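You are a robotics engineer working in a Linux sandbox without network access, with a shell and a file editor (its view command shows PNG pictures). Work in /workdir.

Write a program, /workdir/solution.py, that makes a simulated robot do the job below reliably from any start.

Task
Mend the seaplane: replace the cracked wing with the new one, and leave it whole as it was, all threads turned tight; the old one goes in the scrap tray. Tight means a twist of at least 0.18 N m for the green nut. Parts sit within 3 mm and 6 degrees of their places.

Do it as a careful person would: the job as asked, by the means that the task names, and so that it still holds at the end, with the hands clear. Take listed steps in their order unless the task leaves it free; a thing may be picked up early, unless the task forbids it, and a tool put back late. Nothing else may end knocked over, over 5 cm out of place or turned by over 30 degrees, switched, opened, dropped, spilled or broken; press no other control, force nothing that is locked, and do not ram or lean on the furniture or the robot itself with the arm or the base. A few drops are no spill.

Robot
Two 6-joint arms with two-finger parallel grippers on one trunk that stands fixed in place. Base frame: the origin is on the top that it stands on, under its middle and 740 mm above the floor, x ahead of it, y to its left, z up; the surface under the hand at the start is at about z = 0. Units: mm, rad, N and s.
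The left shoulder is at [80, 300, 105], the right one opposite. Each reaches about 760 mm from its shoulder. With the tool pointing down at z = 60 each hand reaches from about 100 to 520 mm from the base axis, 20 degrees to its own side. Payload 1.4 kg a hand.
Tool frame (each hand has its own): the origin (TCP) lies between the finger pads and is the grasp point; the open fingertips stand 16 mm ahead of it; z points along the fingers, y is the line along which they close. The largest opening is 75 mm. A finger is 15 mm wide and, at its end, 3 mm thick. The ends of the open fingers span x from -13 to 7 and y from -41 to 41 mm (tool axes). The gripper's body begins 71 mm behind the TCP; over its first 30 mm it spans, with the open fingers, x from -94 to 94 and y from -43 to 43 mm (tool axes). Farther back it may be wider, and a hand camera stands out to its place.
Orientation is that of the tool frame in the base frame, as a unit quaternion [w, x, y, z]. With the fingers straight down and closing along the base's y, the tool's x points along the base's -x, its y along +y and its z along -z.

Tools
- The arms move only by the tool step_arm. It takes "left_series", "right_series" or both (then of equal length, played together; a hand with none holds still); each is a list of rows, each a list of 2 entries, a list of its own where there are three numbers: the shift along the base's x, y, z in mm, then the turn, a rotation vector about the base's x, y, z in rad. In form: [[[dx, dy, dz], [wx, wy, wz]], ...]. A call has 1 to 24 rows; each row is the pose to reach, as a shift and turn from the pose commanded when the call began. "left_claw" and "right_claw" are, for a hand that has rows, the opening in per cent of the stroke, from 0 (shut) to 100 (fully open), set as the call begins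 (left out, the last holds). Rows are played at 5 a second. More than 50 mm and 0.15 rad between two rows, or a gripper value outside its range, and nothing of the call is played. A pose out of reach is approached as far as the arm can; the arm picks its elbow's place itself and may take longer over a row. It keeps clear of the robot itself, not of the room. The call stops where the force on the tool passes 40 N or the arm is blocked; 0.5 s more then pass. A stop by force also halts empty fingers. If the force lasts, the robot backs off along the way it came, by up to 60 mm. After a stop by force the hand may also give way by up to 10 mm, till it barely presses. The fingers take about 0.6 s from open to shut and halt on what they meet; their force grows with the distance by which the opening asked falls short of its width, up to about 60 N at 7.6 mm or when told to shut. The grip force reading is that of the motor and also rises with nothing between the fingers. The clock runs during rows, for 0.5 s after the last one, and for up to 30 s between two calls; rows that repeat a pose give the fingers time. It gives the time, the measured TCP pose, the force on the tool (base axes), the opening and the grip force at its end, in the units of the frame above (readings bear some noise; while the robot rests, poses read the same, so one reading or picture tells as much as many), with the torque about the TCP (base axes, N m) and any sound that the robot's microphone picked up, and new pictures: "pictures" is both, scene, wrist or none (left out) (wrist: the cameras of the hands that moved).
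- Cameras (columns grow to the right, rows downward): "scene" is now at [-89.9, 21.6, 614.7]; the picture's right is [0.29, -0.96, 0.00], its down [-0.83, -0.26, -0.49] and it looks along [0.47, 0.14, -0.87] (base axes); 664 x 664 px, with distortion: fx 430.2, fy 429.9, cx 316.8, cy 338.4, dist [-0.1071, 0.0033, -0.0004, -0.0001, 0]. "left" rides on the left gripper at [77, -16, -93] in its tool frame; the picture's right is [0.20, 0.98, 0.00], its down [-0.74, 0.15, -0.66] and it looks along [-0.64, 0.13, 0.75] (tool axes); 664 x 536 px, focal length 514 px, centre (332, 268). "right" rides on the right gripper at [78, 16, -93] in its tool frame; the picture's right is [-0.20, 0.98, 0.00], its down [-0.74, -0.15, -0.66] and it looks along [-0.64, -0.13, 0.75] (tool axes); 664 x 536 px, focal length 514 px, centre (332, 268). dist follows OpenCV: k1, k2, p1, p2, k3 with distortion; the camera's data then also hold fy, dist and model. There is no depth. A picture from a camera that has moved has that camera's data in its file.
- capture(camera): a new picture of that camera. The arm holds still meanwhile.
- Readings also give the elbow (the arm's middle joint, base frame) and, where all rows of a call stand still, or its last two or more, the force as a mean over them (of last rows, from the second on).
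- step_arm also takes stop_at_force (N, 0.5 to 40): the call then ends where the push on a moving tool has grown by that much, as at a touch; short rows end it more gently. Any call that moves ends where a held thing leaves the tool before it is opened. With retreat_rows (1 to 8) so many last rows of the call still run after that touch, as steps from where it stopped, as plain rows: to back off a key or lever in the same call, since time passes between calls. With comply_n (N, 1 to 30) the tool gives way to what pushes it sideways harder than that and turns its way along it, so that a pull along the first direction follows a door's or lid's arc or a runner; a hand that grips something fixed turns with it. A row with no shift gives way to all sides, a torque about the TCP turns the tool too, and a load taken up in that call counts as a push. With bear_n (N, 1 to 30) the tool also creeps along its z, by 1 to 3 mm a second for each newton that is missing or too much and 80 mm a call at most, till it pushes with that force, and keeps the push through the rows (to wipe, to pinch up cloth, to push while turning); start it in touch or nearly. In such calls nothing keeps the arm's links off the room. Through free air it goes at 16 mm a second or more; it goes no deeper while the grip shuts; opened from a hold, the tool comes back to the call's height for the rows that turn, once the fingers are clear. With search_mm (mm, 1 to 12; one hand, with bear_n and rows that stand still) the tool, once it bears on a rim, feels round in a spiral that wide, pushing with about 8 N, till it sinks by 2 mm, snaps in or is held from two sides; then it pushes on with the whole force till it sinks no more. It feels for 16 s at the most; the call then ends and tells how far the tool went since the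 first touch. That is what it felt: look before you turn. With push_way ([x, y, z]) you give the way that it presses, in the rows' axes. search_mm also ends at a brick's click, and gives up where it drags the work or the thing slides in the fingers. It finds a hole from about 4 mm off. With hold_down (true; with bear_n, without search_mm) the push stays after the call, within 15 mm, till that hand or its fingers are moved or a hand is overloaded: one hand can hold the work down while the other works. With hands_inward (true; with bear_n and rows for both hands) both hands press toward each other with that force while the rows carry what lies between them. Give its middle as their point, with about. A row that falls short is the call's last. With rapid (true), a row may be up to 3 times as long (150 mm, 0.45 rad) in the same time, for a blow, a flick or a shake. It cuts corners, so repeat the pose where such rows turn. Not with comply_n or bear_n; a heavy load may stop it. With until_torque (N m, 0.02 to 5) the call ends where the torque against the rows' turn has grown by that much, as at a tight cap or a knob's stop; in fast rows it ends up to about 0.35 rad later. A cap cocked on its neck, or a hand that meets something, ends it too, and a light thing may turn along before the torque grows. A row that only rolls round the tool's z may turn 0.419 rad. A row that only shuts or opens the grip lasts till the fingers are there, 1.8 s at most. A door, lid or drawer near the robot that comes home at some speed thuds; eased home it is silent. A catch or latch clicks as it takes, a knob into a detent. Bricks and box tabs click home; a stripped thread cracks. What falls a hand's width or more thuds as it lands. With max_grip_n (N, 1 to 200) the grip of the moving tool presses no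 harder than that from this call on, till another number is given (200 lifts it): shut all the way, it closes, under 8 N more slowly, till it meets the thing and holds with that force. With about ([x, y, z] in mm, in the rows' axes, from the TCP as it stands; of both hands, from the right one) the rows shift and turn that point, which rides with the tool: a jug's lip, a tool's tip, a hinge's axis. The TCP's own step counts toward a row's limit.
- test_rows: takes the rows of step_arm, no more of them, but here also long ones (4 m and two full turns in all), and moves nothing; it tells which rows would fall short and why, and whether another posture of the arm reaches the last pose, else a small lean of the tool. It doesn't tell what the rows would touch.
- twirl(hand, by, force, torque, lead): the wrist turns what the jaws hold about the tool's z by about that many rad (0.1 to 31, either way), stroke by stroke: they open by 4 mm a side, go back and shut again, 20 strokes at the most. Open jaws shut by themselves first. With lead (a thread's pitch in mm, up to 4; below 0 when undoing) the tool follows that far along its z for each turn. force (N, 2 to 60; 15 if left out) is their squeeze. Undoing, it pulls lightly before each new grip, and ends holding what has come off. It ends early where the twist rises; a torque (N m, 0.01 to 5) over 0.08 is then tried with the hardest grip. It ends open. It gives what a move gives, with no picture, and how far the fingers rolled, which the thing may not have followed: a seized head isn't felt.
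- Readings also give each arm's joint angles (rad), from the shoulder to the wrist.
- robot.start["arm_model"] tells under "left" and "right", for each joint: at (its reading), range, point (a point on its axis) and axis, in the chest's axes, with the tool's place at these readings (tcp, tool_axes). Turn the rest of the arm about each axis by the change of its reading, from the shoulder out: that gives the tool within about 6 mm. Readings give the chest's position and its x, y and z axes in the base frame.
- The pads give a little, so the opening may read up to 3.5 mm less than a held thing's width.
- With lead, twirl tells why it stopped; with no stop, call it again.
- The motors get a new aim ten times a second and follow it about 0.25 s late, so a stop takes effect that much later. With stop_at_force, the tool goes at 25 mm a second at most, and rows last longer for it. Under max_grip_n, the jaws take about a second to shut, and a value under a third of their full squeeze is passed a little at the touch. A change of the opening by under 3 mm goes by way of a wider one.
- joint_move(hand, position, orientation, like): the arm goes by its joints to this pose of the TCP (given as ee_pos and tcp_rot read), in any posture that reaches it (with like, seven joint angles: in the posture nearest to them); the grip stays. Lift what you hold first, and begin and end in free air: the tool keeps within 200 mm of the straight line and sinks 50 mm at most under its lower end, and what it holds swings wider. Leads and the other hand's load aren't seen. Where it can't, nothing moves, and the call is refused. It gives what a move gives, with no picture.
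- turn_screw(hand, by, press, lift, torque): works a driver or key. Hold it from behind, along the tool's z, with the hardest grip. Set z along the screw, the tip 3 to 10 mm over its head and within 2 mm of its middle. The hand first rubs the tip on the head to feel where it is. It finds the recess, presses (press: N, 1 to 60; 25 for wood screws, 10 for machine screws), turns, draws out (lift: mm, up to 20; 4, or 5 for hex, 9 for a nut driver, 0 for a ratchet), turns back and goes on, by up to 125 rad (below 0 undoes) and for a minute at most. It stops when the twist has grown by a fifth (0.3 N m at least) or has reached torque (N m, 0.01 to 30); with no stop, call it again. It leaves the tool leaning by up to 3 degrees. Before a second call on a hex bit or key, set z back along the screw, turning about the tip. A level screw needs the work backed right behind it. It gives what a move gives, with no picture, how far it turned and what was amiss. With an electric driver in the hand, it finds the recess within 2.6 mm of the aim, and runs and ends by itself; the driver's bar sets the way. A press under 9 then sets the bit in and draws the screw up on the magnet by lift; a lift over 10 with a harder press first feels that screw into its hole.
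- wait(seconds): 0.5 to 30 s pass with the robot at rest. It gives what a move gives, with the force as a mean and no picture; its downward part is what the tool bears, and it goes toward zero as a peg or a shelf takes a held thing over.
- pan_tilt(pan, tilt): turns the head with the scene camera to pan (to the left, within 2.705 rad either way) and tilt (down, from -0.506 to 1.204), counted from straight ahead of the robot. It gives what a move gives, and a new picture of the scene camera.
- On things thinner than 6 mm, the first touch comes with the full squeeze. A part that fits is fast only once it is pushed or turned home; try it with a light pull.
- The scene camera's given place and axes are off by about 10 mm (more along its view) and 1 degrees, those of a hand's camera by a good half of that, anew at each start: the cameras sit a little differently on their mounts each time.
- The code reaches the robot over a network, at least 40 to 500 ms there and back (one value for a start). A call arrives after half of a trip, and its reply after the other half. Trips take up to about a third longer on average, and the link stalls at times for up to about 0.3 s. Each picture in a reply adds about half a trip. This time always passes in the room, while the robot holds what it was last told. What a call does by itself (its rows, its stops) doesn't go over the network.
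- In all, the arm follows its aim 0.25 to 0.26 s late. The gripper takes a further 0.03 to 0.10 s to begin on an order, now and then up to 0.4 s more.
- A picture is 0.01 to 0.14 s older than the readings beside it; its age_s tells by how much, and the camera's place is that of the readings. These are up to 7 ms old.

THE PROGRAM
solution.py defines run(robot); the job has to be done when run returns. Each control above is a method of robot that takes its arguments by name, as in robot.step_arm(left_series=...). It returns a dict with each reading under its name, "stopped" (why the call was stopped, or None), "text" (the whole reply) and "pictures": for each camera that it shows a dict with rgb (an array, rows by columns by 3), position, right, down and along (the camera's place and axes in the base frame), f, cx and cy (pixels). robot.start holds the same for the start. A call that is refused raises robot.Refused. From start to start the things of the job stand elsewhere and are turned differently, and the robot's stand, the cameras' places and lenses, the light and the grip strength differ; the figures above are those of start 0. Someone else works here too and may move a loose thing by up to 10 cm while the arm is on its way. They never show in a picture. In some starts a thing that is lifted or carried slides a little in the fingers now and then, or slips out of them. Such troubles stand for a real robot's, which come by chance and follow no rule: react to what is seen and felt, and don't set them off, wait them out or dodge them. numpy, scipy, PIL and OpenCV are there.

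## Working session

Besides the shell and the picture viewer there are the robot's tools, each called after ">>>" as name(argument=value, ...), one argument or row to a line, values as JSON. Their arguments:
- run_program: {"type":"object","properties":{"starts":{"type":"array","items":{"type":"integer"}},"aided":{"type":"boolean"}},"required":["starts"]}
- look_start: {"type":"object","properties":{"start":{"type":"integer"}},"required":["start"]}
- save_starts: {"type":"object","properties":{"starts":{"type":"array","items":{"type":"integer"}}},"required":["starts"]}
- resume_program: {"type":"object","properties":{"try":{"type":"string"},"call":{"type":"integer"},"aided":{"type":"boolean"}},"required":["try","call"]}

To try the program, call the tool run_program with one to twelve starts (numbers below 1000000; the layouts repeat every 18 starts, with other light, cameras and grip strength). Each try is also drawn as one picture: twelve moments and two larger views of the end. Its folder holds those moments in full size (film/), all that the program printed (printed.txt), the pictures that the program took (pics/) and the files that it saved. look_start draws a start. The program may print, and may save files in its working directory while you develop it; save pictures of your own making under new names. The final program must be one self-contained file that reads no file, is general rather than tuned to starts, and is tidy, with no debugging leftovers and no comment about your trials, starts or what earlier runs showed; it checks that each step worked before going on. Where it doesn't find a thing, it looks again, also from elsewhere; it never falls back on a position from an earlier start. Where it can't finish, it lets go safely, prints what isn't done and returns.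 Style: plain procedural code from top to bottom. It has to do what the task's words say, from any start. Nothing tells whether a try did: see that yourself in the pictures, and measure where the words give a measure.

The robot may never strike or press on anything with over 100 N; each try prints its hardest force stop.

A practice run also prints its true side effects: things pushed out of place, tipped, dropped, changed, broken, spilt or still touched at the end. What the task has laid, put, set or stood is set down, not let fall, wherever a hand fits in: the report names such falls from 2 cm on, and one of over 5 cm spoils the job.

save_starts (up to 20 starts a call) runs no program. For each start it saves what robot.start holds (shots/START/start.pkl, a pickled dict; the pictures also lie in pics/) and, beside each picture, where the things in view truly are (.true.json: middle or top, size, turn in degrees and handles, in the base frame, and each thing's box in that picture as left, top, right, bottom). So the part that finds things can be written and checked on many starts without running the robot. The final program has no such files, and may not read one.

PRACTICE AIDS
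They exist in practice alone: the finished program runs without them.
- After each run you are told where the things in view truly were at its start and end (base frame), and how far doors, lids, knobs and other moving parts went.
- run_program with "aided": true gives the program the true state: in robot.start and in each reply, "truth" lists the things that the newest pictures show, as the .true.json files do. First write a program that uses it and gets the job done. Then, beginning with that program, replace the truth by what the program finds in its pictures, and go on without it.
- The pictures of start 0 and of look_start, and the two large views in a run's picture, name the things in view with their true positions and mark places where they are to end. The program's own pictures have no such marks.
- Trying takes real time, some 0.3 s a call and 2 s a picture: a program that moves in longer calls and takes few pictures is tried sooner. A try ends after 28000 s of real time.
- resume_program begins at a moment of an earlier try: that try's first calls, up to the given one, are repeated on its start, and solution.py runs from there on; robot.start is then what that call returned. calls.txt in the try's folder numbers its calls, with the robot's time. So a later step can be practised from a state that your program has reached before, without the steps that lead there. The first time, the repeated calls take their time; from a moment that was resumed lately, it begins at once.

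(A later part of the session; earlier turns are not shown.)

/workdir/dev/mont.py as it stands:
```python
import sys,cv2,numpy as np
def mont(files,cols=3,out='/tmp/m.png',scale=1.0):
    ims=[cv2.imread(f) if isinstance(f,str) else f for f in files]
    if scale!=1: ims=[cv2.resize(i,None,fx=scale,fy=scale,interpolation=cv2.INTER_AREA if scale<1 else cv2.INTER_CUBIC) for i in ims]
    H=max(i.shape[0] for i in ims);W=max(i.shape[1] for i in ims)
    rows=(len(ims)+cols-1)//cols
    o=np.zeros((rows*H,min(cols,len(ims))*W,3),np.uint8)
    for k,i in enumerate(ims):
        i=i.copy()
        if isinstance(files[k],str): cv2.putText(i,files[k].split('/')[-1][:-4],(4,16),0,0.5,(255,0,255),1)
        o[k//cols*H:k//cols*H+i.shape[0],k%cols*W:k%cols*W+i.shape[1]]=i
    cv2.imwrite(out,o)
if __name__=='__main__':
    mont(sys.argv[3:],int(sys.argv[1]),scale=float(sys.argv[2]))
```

```bash
mkdir -p /workdir/src; cd /workdir/src; cat > 10_head.py <<'E'
"""Mend the seaplane: take it apart, swap the cracked wing for the new one, build it up again.

All lengths are in mm. A pose is a 4 x 4 matrix. The plane's frame lies on the table under the
middle of the wings: x along the wings, y toward the tail, z up.
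"""
from types import SimpleNamespace

import cv2
import numpy as np
from scipy.optimize import least_squares
from scipy.spatial import ConvexHull
from scipy.spatial.transform import Rotation

HANDS = ('left', 'right')
SIDE = {'left': 1.0, 'right': -1.0}
DEG = np.pi / 180

job = SimpleNamespace()


class Stuck(Exception):
    """A step that could not be done."""


# ---------------------------------------------------------------- poses

def rx(a):
    return np.array([[1, 0, 0], [0, np.cos(a), -np.sin(a)], [0, np.sin(a), np.cos(a)]])


def ry(a):
    return np.array([[np.cos(a), 0, np.sin(a)], [0, 1, 0], [-np.sin(a), 0, np.cos(a)]])


def rz(a):
    return np.array([[np.cos(a), -np.sin(a), 0], [np.sin(a), np.cos(a), 0], [0, 0, 1]])


def frame(R=np.eye(3), p=(0, 0, 0)):
    T = np.eye(4)
    T[:3, :3], T[:3, 3] = R, p
    return T


def at(x=0.0, y=0.0, z=0.0, yaw=0.0):
    return frame(rz(yaw), (x, y, z))


def inv(T):
    return frame(T[:3, :3].T, -T[:3, :3].T @ T[:3, 3])


def apply(T, points):
    return np.asarray(points, float) @ T[:3, :3].T + T[:3, 3]


def turn(vector):
    return cv2.Rodrigues(np.array(vector, float))[0]


def turn_of(R):
    return Rotation.from_matrix(R).as_rotvec()


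def twist(v):
    return frame(turn(v[3:]), v[:3])


def untwist(T):
    return np.r_[T[:3, 3], turn_of(T[:3, :3])]


def blend(A, B, t):
    """The pose at the fraction t of the straight way from A to B."""
    R = turn(t * turn_of(B[:3, :3] @ A[:3, :3].T)) @ A[:3, :3]
    return frame(R, A[:3, 3] + t * (B[:3, 3] - A[:3, 3]))


def gap(A, B):
    """Distance and angle between two poses."""
    v = untwist(inv(A) @ B)
    return np.linalg.norm(v[:3]), np.linalg.norm(v[3:])


def yaw_of(T):
    return np.arctan2(T[1, 0], T[0, 0])


def tilt_of(T):
    return np.arccos(min(1.0, abs(T[2, 2])))


def level(T, z):
    return at(T[0, 3], T[1, 3], z, yaw_of(T))


def wrap(angle, period=2 * np.pi):
    return (angle + period / 2) % period - period / 2


def unit(v):
    return v / np.maximum(np.linalg.norm(v, axis=-1, keepdims=True), 1e-9)


def ramp(x, zero, one):
    return np.clip((x - zero) / (one - zero), 0, 1)


E
cat > 20_shapes.py <<'E'
# ---------------------------------------------------------------- shapes of the things

RED, YELLOW, GREEN, BLUE, WOOD, DARK, GREY, FACE = range(8)
STUD_X, STUD_TOP = 33.0, 140.0


def ring(radius, corners, x=0.0, y=0.0, start=0.0):
    a = start + np.arange(corners) * 2 * np.pi / corners
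    return np.c_[x + radius * np.cos(a), y + radius * np.sin(a)]


def rounded(length, width, radius, y=0.0):
    return np.array([[sx * (length / 2 - radius) + radius * np.cos(a),
                      y + sy * (width / 2 - radius) + radius * np.sin(a)]
                     for k, (sx, sy) in enumerate([(1, 1), (-1, 1), (-1, -1), (1, -1)])
                     for a in (k + np.linspace(0, 1, 5)) * np.pi / 2])


def rectangle(x0, x1, y0, y1):
    return np.array([[x0, y0], [x1, y0], [x1, y1], [x0, y1]], float)


def prism(outline, z0, z1):
    return [[x, y, z] for z in (z0, z1) for x, y in outline]


def slab(profile, x0, x1):
    return [[x, y, z] for x in (x0, x1) for y, z in profile]


def edge_rows(a, b, step, first, second, outward):
    count = max(1, round(np.linalg.norm(b - a) / step))
    return [np.r_[a + (b - a) * (k + 0.5) / count, unit(b - a), first, second, outward] for k in range(count)]


def solid(corners, paint, bevel=0.0, step=4.0):
    """A convex piece, grown by its bevel, with points along its edges."""
    corners = np.array(corners, float)
    hull = ConvexHull(corners)
    normals, rows = hull.equations[:, :3], []
    for a, (triangle, neighbours) in enumerate(zip(hull.simplices, hull.neighbors)):
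        for k, b in enumerate(neighbours):
            if b > a and normals[a] @ normals[b] < 0.9999:
                rows += edge_rows(*corners[np.delete(triangle, k)], step,
                                  normals[a], normals[b], normals[a] + normals[b])
    rows = np.array(rows)
    if bevel > 1:
        normals = np.vstack([normals, unit(rows[:, 12:15])])
    normals = np.unique(normals.round(4), axis=0)
    planes = np.c_[normals, -(corners @ normals.T).max(0) - bevel]
    return dict(rows=rows, planes=planes, paint=paint, bevel=bevel)


def mark(points, paint, normal, outward=None):
    """A line on a face where its paint ends; without `outward`, a closed loop round a spot."""
    points, normal, rows = np.array(points, float), np.array(normal, float), []
    for k in range(len(points) if outward is None else len(points) - 1):
        a, b = points[k], points[(k + 1) % len(points)]
        rows += edge_rows(a, b, 4.0, normal, -normal,
                          unit(points.mean(0) - (a + b) / 2) if outward is None else outward)
    return dict(rows=np.array(rows), planes=None, paint=paint, bevel=0.0)


def model(pieces, tops=(), boxes=()):
    """Pieces serve the edge fit, tops (paint, height, outline) the search, boxes the planning."""
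    r = np.vstack([np.c_[p['rows'], np.tile([p['paint'], p['bevel'], p['planes'] is None], (len(p['rows']), 1))]
                   for p in pieces])
    return dict(solids=[p for p in pieces if p['planes'] is not None], tops=tops, boxes=np.array(boxes, float),
                points=r[:, 0:3], tangent=r[:, 3:6], first=r[:, 6:9], second=r[:, 9:12], outward=r[:, 12:15],
                paint=r[:, 15].astype(int), bevel=r[:, 16], flat=r[:, 17] > 0)


def hole_marks(z, places=(-STUD_X, STUD_X)):
    return [mark(prism(ring(5.2, 12, x), z, z)[:12], FACE, (0, 0, 1)) for x in places]


def wing_model(length, paint):
    pieces = [solid(prism(rounded(length - 1.4, 46.45, 19.2), -4.3, 4.3), paint, 0.7)] + hole_marks(5)
    for side in (-1, 1):
        for x, way in ((length / 2 - 40.5, 1), (length / 2 - 31.4, -1)):
            pieces.append(mark([[side * x, -22, 5], [side * x, 22, 5]], paint, (0, 0, 1), (side * way, 0, 0)))
    return model(pieces, [(paint, 4, rounded(length, 48, 20))], [(-length / 2, length / 2, -24, 24, -5, 5)])


def cabin_model():
    pieces = [solid(prism(rectangle(-45.1, 45.1, -18.85, 18.85), -15.85, 15.85), BLUE, 2.15, 3.0)] + hole_marks(18)
    pieces += [mark([[x, -21.25, z] for x, z in ring(8.5, 12, middle)], BLUE, (0, -1, 0)) for middle in (-26, 0, 26)]
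    return model(pieces, [(BLUE, 10, rectangle(-47, 47, -21, 21))], [(-47, 47, -21, 21, -18, 18)])


def nut_model():
    pieces = [solid(prism(ring(14.85, 6, start=30 * DEG), -7.45, 7.45), GREEN, 0.4, 2.5)] + hole_marks(8, [0])
    return model(pieces, [(GREEN, 3, ring(15, 12))], [(-14, 14, -14, 14, -8, 8)])


def body_model():
    pieces = [solid(prism(rounded(102, 30.3, 8.3, 134), 73.3, 77.3), RED, 0.7),
              solid(slab([[-61.6, 37], [-61.6, 69], [145, 69], [145, 58.5], [39.5, 37]], -16.65, 16.65), WOOD, 3.2, 6.0),
              solid(slab([[117.2, 79], [134.2, 114], [145, 115.6], [150.4, 111.3], [149, 79]], -1.9, 1.9), YELLOW, 1.0),
              solid([[x, y, z] for y in (-72, -65) for x, z in ring(14.8, 12, 0, 53.2)], RED, 1.0),
              solid(prism(rectangle(-48, 48, -22, 22), 64, 72), WOOD)]
    tops = [(RED, 77, rounded(104, 32, 9, 134)), (WOOD, 70, rectangle(-20, 20, -65, 118))]
    for side in (-1, 1):
        pieces.append(solid(slab([[-67.85, 16.9], [94.25, 16.9], [73.9, 1.9], [-49.8, 1.9], [-67.85, 16.2]],
                                 side * 45.15, side * 67.05), BLUE, 1.9, 5.0))
        tops.append((BLUE, 17, rectangle(side * 43, side * 69, -70, 96)))
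    boxes = [(-69, 69, -70, 96, 0, 19), (-50, 50, -34, 70, 0, 50), (-20, 20, -65, 150, 30, 72),
             (-50, 50, -24, 24, 60, 72), (-52, 52, 118, 150, 70, 78), (-3, 3, 116, 152, 78, 118),
             (-40, 40, -86, -65, 30, 76), (-37, -29, -4, 4, 72, STUD_TOP), (29, 37, -4, 4, 72, STUD_TOP)]
    return model(pieces, tops, boxes)


def finger_model(side):
    """One finger in the tool frame, its pad at y = 0."""
    cuts = [[[5.9, 0, 16], [5.89, 2.76, 16], [-4.76, 0, 15.9], [-3.76, 1.5, 15.9]],
            [[5.9, 0, -11], [5.89, 7.57, -11], [-14.9, 0, 5.54], [-13.9, 1.5, 5.54]],
            [[5.9, 2.35, -50], [5.89, 23.85, -50], [-65.5, 3.27, -50], [-64.5, 4.77, -50]]]
    cuts = np.array(cuts) * [1, side, 1]
    finger = model([solid(np.vstack(cuts[k:k + 2]), DARK, step=2.0) for k in (0, 1)])
    finger['first'][finger['points'][:, 2] < -44] = 0
    return finger


BODY, CABIN, NUT = body_model(), cabin_model(), nut_model()
RED_WING, YELLOW_WING = wing_model(270, RED), wing_model(240, YELLOW)
FINGERS = {side: finger_model(side) for side in (-1, 1)}

# Each part's shape and its place in the plane's frame.
PARTS = {'body': (BODY, at()),
         'cracked wing': (RED_WING, at(z=77)),
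         'new wing': (RED_WING, at(z=77)),
         'cabin': (CABIN, at(z=100)),
         'yellow wing': (YELLOW_WING, at(z=123)),
         'first nut': (NUT, at(-STUD_X, 0, 136)),
         'second nut': (NUT, at(STUD_X, 0, 136))}


E
cat > 30_vision.py <<'E'
# ---------------------------------------------------------------- pictures

def make_view(picture):
    """A picture with its lens and, for each paint, how much each pixel looks like it."""
    rgb = np.asarray(picture['rgb'], np.float32) / 255
    hue, sat, val = cv2.split(cv2.cvtColor(cv2.GaussianBlur(rgb, (0, 0), 0.6), cv2.COLOR_RGB2HSV))
    hue = (hue + 60) % 360 - 60
    lit = ramp(val, 0.07, 0.14)
    greenish = ramp(hue - 11 * ramp(val, 0.4, 0.75), 51, 56)
    paint = {RED: ramp(hue, -25, -14) * ramp(hue, 22, 17) * ramp(sat, 0.45, 0.58) * lit,
             YELLOW: ramp(hue, 36, 41) * (1 - greenish) * ramp(sat, 0.42, 0.54) * ramp(val, 0.2, 0.3),
             GREEN: greenish * ramp(hue, 150, 135) * ramp(sat, 0.28, 0.38) * lit,
             BLUE: ramp(hue, 208, 215) * ramp(hue, 262, 245) * ramp(sat, 0.29, 0.38) * lit,
             WOOD: ramp(hue, 16, 21) * ramp(hue, 44, 40) * ramp(sat, 0.28, 0.35) * ramp(sat, 0.8, 0.7)
             * ramp(val, 0.18, 0.26),
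             DARK: ramp(val, 0.42, 0.30) * ramp(sat * val, 0.16, 0.10)}
    u, _, vt = np.linalg.svd(np.array([picture['right'], picture['down'], picture['along']], float).T)
    return dict(rgb=rgb, paint=paint, pose=frame(u @ vt, picture['position']), fingers=[],
                focal=np.array([picture['f'], picture.get('fy', picture['f'])]),
                centre=np.array([picture['cx'], picture['cy']]) - 0.5,
                lens=np.array(picture.get('dist', np.zeros(5)), float))


def project(view, points):
    """Pixels of points that are given in the camera's frame."""
    xy = points[..., :2] / np.maximum(points[..., 2:], 5)
    k1, k2, p1, p2, k3 = view['lens']
    if k1:
        x, y = xy[..., 0], xy[..., 1]
        r = np.minimum(x * x + y * y, 2.5)
        g = 1 + r * (k1 + r * (k2 + r * k3))
        xy = np.stack([x * g + 2 * p1 * x * y + p2 * (r + 2 * x * x),
                       y * g + p1 * (r + 2 * y * y) + 2 * p2 * x * y], -1)
    return xy * view['focal'] + view['centre']


def cast(things, rays):
    """Depth and paint of the first solid on each ray; things are (model, pose in the camera's frame)."""
    depth, paint = np.full(len(rays), np.inf), np.full(len(rays), -1)
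    for shape, T in things:
        ways, eye = rays @ T[:3, :3], inv(T)[:3, 3]
        for piece in shape['solids']:
            slope = ways @ piece['planes'][:, :3].T
            slope[np.abs(slope) < 1e-9] = 1e-9
            t = -(piece['planes'][:, :3] @ eye + piece['planes'][:, 3]) / slope
            enter, leave = np.where(slope < 0, t, 0).max(1), np.where(slope > 0, t, np.inf).min(1)
            hit = (enter < leave) & (enter < depth)
            depth[hit], paint[hit] = enter[hit], piece['paint']
    return depth, paint


def outline(view, shape, T, things):
    """The edge points of a shape at T that should show: in its frame, as pixels, their normals, paints."""
    sight = unit(shape['points'] - inv(T)[:3, 3])
    a, b = (shape['first'] * sight).sum(1), (shape['second'] * sight).sum(1)
    k = np.nonzero(np.where(shape['flat'], a < -0.2, a * b < 0))[0]
    out = unit(np.cross(sight[k], shape['tangent'][k]))
    out *= np.sign((out * shape['outward'][k]).sum(1))[:, None]
    points = shape['points'][k] + out * shape['bevel'][k, None]
    seen, out = apply(T, points), out @ T[:3, :3].T
    pixels = project(view, seen)
    ok = ((seen[:, 2] > 20) & (pixels > 4).all(1) & (pixels < np.array(view['rgb'].shape[1::-1]) - 5).all(1)
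          & (np.abs(seen[:, :2]).max(1) < 1.1 * seen[:, 2]))
    k, points, seen, out, pixels = k[ok], points[ok], seen[ok], out[ok], pixels[ok]
    run = unit(project(view, seen + 0.5 * shape['tangent'][k] @ T[:3, :3].T) - pixels)
    normals = np.c_[run[:, 1], -run[:, 0]]
    normals *= np.sign((normals * (project(view, seen + 0.5 * out) - pixels)).sum(1))[:, None]
    aside = out * (2.2 * seen[:, 2:] / view['focal'][0])
    depth, paint = cast(things, unit(np.vstack([seen - aside, seen + aside])))
    depth, paint = depth.reshape(2, -1) - np.linalg.norm(seen, axis=1), paint.reshape(2, -1)
    own, slack = shape['paint'][k], 3 + 4 * np.linalg.norm(aside, axis=1)
    ok = np.where(shape['flat'][k], (np.abs(depth) < slack).all(0),
                  (paint[0] == own) & (paint[1] != own) & (depth[0] > -12 - slack) & (depth[1] > -slack))
    return points[ok], pixels[ok], normals[ok], own[ok]


def profiles(image, pixels, normals, steps):
    q = (pixels[:, None] + normals[:, None] * steps[..., None]).astype(np.float32)
    return cv2.remap(image, q[..., 0], q[..., 1], cv2.INTER_LINEAR, borderMode=cv2.BORDER_REPLICATE)


def find_edges(view, pixels, normals, paints, reach):
    """Where along each normal the paint ends, to a fraction of a pixel, and whether it clearly does."""
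    steps = np.arange(-reach - 3.0, reach + 4)[None]
    inside = np.zeros((len(pixels), steps.size))
    for paint in np.unique(paints):
        k = paints == paint
        if paint in view['paint']:
            inside[k] = profiles(view['paint'][paint], pixels[k], normals[k], steps)
        else:
            bright = profiles(view['rgb'], pixels[k], normals[k], steps).max(2)
            bright = ramp(bright / np.maximum(np.percentile(bright, 80, axis=1)[:, None], 0.05), 0.6, 0.9)
            inside[k] = bright if paint == FACE else 1 - bright
    n = 2 * reach + 1
    score = sum(inside[:, i:n + i] - inside[:, i + 4:n + i + 4] for i in range(3)) / 3
    best = (score - 0.25 * np.abs(steps[:, 3:-3]) / reach).argmax(1)
    offset = best - float(reach)
    for _ in range(2):
        colour = profiles(view['rgb'], pixels, normals, offset[:, None] + np.arange(-3, 3.1, 0.5))
        beyond = colour[:, -3:].mean(1)
        step = colour[:, :3].mean(1) - beyond
        share = ((colour[:, 2:-2] - beyond[:, None]) * step[:, None]).sum(2)
        offset += 0.5 * np.clip(share / np.maximum((step * step).sum(1), 1e-4)[:, None], 0, 1).sum(1) - 2.25
    ok = ((score[np.arange(len(best)), best] > 0.5) & (np.linalg.norm(step, axis=1) > 0.08)
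          & (np.abs(offset - best + reach) < 2.2))
    return pixels + normals * offset[:, None], ok


def fit(view, group, guess, spread, others=(), reach=12, prior=None):
    """Fit a rigid group of (model, place in the group) to the picture's edges.

    `spread` is how far (mm and rad, in the group's axes) it may lie from `prior`, by default the guess.
    `others` are (model, pose) that may hide it. Gives the pose, the number of edge points
    that agree, their share of those that should show, and the pose's uncertainty.
    """
    camera = inv(view['pose'])
    T, T0 = camera @ guess, camera @ (guess if prior is None else prior)
    fixed = [(shape, camera @ X) for shape, X in others] + view['fingers']
    stiff = np.diag(1 / np.array(spread, float) ** 2)
    reaches = [int(reach)]
    while reaches[-1] > 3:
        reaches.append(max(3, int(reaches[-1] * 0.65)))
    for width in [reaches[0]] + reaches + [3]:
        things = [(shape, T @ X) for shape, X in group] + fixed
        found = [outline(view, shape, T @ X, things) for shape, X in group]
        points = np.vstack([apply(X, f[0]) for f, (_, X) in zip(found, group)])
        pixels, normals, paints = (np.concatenate([f[i] for f in found]) for i in (1, 2, 3))
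        expected = len(points)
        if expected < 8:
            return SimpleNamespace(pose=guess, count=0, share=0.0, expected=expected, doubt=np.array(spread))
        pixels, ok = find_edges(view, pixels, normals, paints, width)
        points, pixels, normals = points[ok], pixels[ok], normals[ok]
        scale = max(0.7, width / 4)
        for _ in range(4):
            seen = apply(T, points)
            here = project(view, seen)
            miss = ((here - pixels) * normals).sum(1)
            slope = np.stack([((project(view, seen + 0.01 * axis) - here) * normals).sum(1) * 100
                              for axis in T[:3, :3].T], 1)
            J = np.c_[slope, np.cross(points, slope)]
            weight = 1 / (1 + (miss / scale) ** 2) / (2.2 * scale) ** 2
            H = J.T @ (J * weight[:, None]) + stiff
            T = T @ twist(-np.linalg.solve(H, J.T @ (weight * miss) + stiff @ untwist(inv(T0) @ T)))
    count = int((np.abs(miss) < 1.3).sum())
    return SimpleNamespace(pose=view['pose'] @ T, count=count, share=count / expected, expected=expected,
                           doubt=np.sqrt(np.diag(np.linalg.inv(H))))


CELL = 2.5
AREA = (-20.0, 640.0, -620.0, 620.0)


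def from_above(view, image, z, outside=0.0):
    """An image laid onto the level z, in cells of the table's area (rows along y, columns along x)."""
    x, y = np.meshgrid(np.arange(AREA[0], AREA[1], CELL), np.arange(AREA[2], AREA[3], CELL))
    seen = apply(inv(view['pose']), np.stack([x, y, np.full(x.shape, z)], -1))
    pixels = project(view, seen).astype(np.float32)
    pixels[(seen[..., 2] < 20) | (np.abs(seen[..., :2]).max(-1) > 1.2 * seen[..., 2])] = -10
    return cv2.remap(image.astype(np.float32), pixels[..., 0], pixels[..., 1], cv2.INTER_LINEAR,
                     borderValue=outside)


def stencil(polygon, yaw, size):
    """A polygon as a filter: +1 in all on its inside, -1 in all on a band round it."""
    inside = np.zeros((2 * size + 1, 2 * size + 1), np.uint8)
    cv2.fillPoly(inside, [np.round((polygon @ rz(yaw)[:2, :2].T / CELL + size) * 16).astype(np.int32)], 1, shift=4)
    band = cv2.dilate(inside, np.ones((9, 9), np.uint8)) - cv2.dilate(inside, np.ones((5, 5), np.uint8))
    return (inside / inside.sum() - 0.7 * band / band.sum()).astype(np.float32)


def search(view, tops, z, yaws, near=None, within=150.0, count=4):
    """The level poses at the height z where the painted tops show best, as (score, pose)."""
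    layers = [from_above(view, view['paint'][paint], z + height) for paint, height, _ in tops]
    size = int(max(np.linalg.norm(polygon, axis=1).max() for _, _, polygon in tops) / CELL) + 6
    scores = np.array([sum(cv2.filter2D(layer, -1, stencil(top[2], yaw, size), borderType=cv2.BORDER_CONSTANT)
                           for layer, top in zip(layers, tops)) for yaw in yaws]) / len(tops)
    best, which = scores.max(0), scores.argmax(0)
    x, y = np.meshgrid(np.arange(AREA[0], AREA[1], CELL), np.arange(AREA[2], AREA[3], CELL))
    if near is not None:
        best[np.hypot(x - near[0], y - near[1]) > within] = -1
    found = []
    for _ in range(count):
        k = np.unravel_index(best.argmax(), best.shape)
        if best[k] > 0.2:
            found.append((float(best[k]), at(x[k], y[k], z, yaws[which[k]])))
        best[np.hypot(x - x[k], y - y[k]) < 25] = -1
    return found


E
cat > /workdir/dev/t9.py <<'E'
import sys,glob,pickle,json,time
exec(''.join(open(f).read() for f in sorted(glob.glob('/workdir/src/[123]*.py'))))
np.set_printoptions(precision=2,suppress=True,linewidth=170)
ims=[]
for s in range(0,58):
    st=pickle.load(open(f'/workdir/shots/{s}/start.pkl','rb'));tr={t['name']:t for t in json.load(open(f'/workdir/shots/{s}/pics/000_scene.true.json'))['things']}
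    v=make_view(st['pictures']['scene']);t0=time.time()
    tops=[(YELLOW,127,rounded(240,48,20)),BODY['tops'][0]]
    c=search(v,tops,0,np.arange(0,360,6)*DEG)
    group=[PARTS[n] for n in PARTS if n!='new wing']
    f=fit(v,group,c[0][1],[30,30,10,.015,.015,.2],reach=8)
    w=tr['yellow wing'];d=untwist(inv(at(*w['centre'][:2],0,w['yaw']*DEG))@f.pose)*[1,1,1,57,57,57]
    v['pose']=at(*w['centre'][:2],0,w['yaw']*DEG)@inv(f.pose)@v['pose']
    c2=search(v,RED_WING['tops'],19,np.arange(0,180,4)*DEG);w=tr['new wing']
    r=[(round(sc,2),round(np.hypot(*(T[:2,3]-w['centre'][:2])))) for sc,T in c2]
    if s<18 or f.share<.7 or r[0][1]>8: print(s,[round(a[0],2) for a in c],f.count,round(f.share,2),d,r,round(time.time()-t0,1))
    if s in(2,4,7,13,14,16):
        im=np.dstack([from_above(v,v['rgb'][...,k],0) for k in (2,1,0)]);ims.append(cv2.resize((np.rot90(im,1)[:,::-1]*255).astype(np.uint8),None,fx=1.3,fy=1.3))
from mont import mont
mont(ims)
E
cd /workdir/dev; python3 t9.py
```

```text
0 [0.75, 0.59, 0.56, 0.46] 577 0.82 [11.04  3.13  1.1  -0.01 -0.83 -0.6 ] [(0.81, 3), (0.76, 39), (0.69, 44), (0.6, 65)] 1.0
1 [0.74, 0.59, 0.58, 0.46] 562 0.77 [ -6.97   4.48 -10.73  -0.36   0.63   0.1 ] [(0.88, 3), (0.78, 43), (0.76, 42), (0.63, 68)] 1.0
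2 [0.69, 0.56, 0.53, 0.53] 501 0.71 [-10.26  -3.2    0.76  -0.27   0.54   0.18] [(0.84, 1), (0.74, 42), (0.73, 39), (0.6, 67)] 1.0
3 [0.74, 0.59, 0.56, 0.46] 576 0.81 [  2.71   9.84 -15.53  -0.44  -0.27   0.69] [(0.84, 2), (0.77, 38), (0.71, 45), (0.62, 63)] 1.0
4 [0.76, 0.58, 0.57, 0.51] 556 0.78 [-21.77  -4.64  12.35  -0.05   0.51   0.52] [(0.83, 1), (0.74, 41), (0.73, 42), (0.6, 66)] 1.0
5 [0.76, 0.58, 0.54, 0.48] 561 0.79 [12.94  3.52  1.69  0.44 -0.35  0.02] [(0.84, 2), (0.74, 42), (0.73, 41), (0.6, 66)] 1.0
6 [0.56, 0.5, 0.49, 0.47] 467 0.66 [  3.37   6.93 -23.92  -1.03   0.01  -0.69] [(0.77, 2), (0.67, 43), (0.65, 43), (0.58, 72)] 1.0
7 [0.75, 0.6, 0.54, 0.49] 559 0.79 [-9.35  8.11 -1.04  0.33  0.19 -0.46] [(0.87, 2), (0.77, 42), (0.75, 40), (0.62, 68)] 1.0
8 [0.76, 0.62, 0.57, 0.5] 543 0.76 [-18.07   9.43  -4.59  -0.13   1.47  -0.57] [(0.84, 3), (0.76, 43), (0.74, 40), (0.61, 68)] 1.0
9 [0.59, 0.55, 0.48, 0.44] 464 0.65 [11.76 16.65 -8.43  0.01 -0.27  0.07] [(0.81, 2), (0.72, 38), (0.7, 45), (0.57, 63)] 1.0
10 [0.75, 0.61, 0.56, 0.49] 552 0.78 [-16.1   -1.46   5.02  -0.28   0.8    0.59] [(0.86, 4), (0.77, 43), (0.75, 42), (0.62, 69)] 1.0
11 [0.71, 0.59, 0.54, 0.47] 555 0.78 [-9.36 -0.56 -3.24 -0.26  0.08 -0.04] [(0.86, 4), (0.78, 41), (0.75, 42), (0.63, 66)] 1.0
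12 [0.75, 0.58, 0.57, 0.47] 538 0.76 [-7.74 15.43 -4.06  0.5   0.37  0.09] [(0.87, 4), (0.77, 39), (0.75, 45), (0.63, 64)] 1.0
13 [0.74, 0.55, 0.54, 0.5] 593 0.82 [16.06 -0.7  21.29  0.28 -0.29 -0.97] [(0.78, 6), (0.75, 41), (0.65, 19), (0.64, 44)] 1.0
14 [0.76, 0.6, 0.56, 0.48] 567 0.8 [-6.91  7.44 11.66  0.36  0.43  0.23] [(0.89, 3), (0.78, 43), (0.77, 38), (0.64, 68)] 1.0
15 [0.71, 0.58, 0.53, 0.45] 585 0.8 [16.02  8.55  9.67  0.86 -1.17  0.6 ] [(0.8, 2), (0.71, 38), (0.71, 44), (0.57, 69)] 1.1
16 [0.72, 0.58, 0.54, 0.44] 567 0.81 [11.35  7.91  6.41  0.6  -0.65  0.78] [(0.74, 6), (0.74, 33), (0.68, 59), (0.63, 39)] 1.0
17 [0.75, 0.57, 0.57, 0.5] 570 0.82 [ 4.21 -8.5  -1.58 -0.7   0.21 -0.25] [(0.83, 4), (0.75, 40), (0.73, 44), (0.6, 66)] 1.0
26 [0.64, 0.53, 0.5, 0.5] 499 0.7 [-5.59  3.19  7.25  0.79 -0.58  0.36] [(0.84, 3), (0.76, 43), (0.74, 40), (0.61, 68)] 1.0
37 [0.54, 0.49, 0.46, 0.44] 431 0.6 [-20.    -0.91  -1.74  -0.25   0.81   0.26] [(0.85, 1), (0.76, 41), (0.74, 42), (0.61, 66)] 1.1
45 [0.63, 0.53, 0.5, 0.46] 491 0.69 [ 8.11 -6.12  6.02 -0.55 -0.43  0.94] [(0.82, 2), (0.73, 41), (0.71, 43), (0.58, 68)] 1.0
53 [0.59, 0.51, 0.48, 0.45] 484 0.7 [-9.87 -4.15 -4.79 -0.43  0.18  0.61] [(0.83, 4), (0.75, 40), (0.72, 44), (0.6, 66)] 1.0
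```

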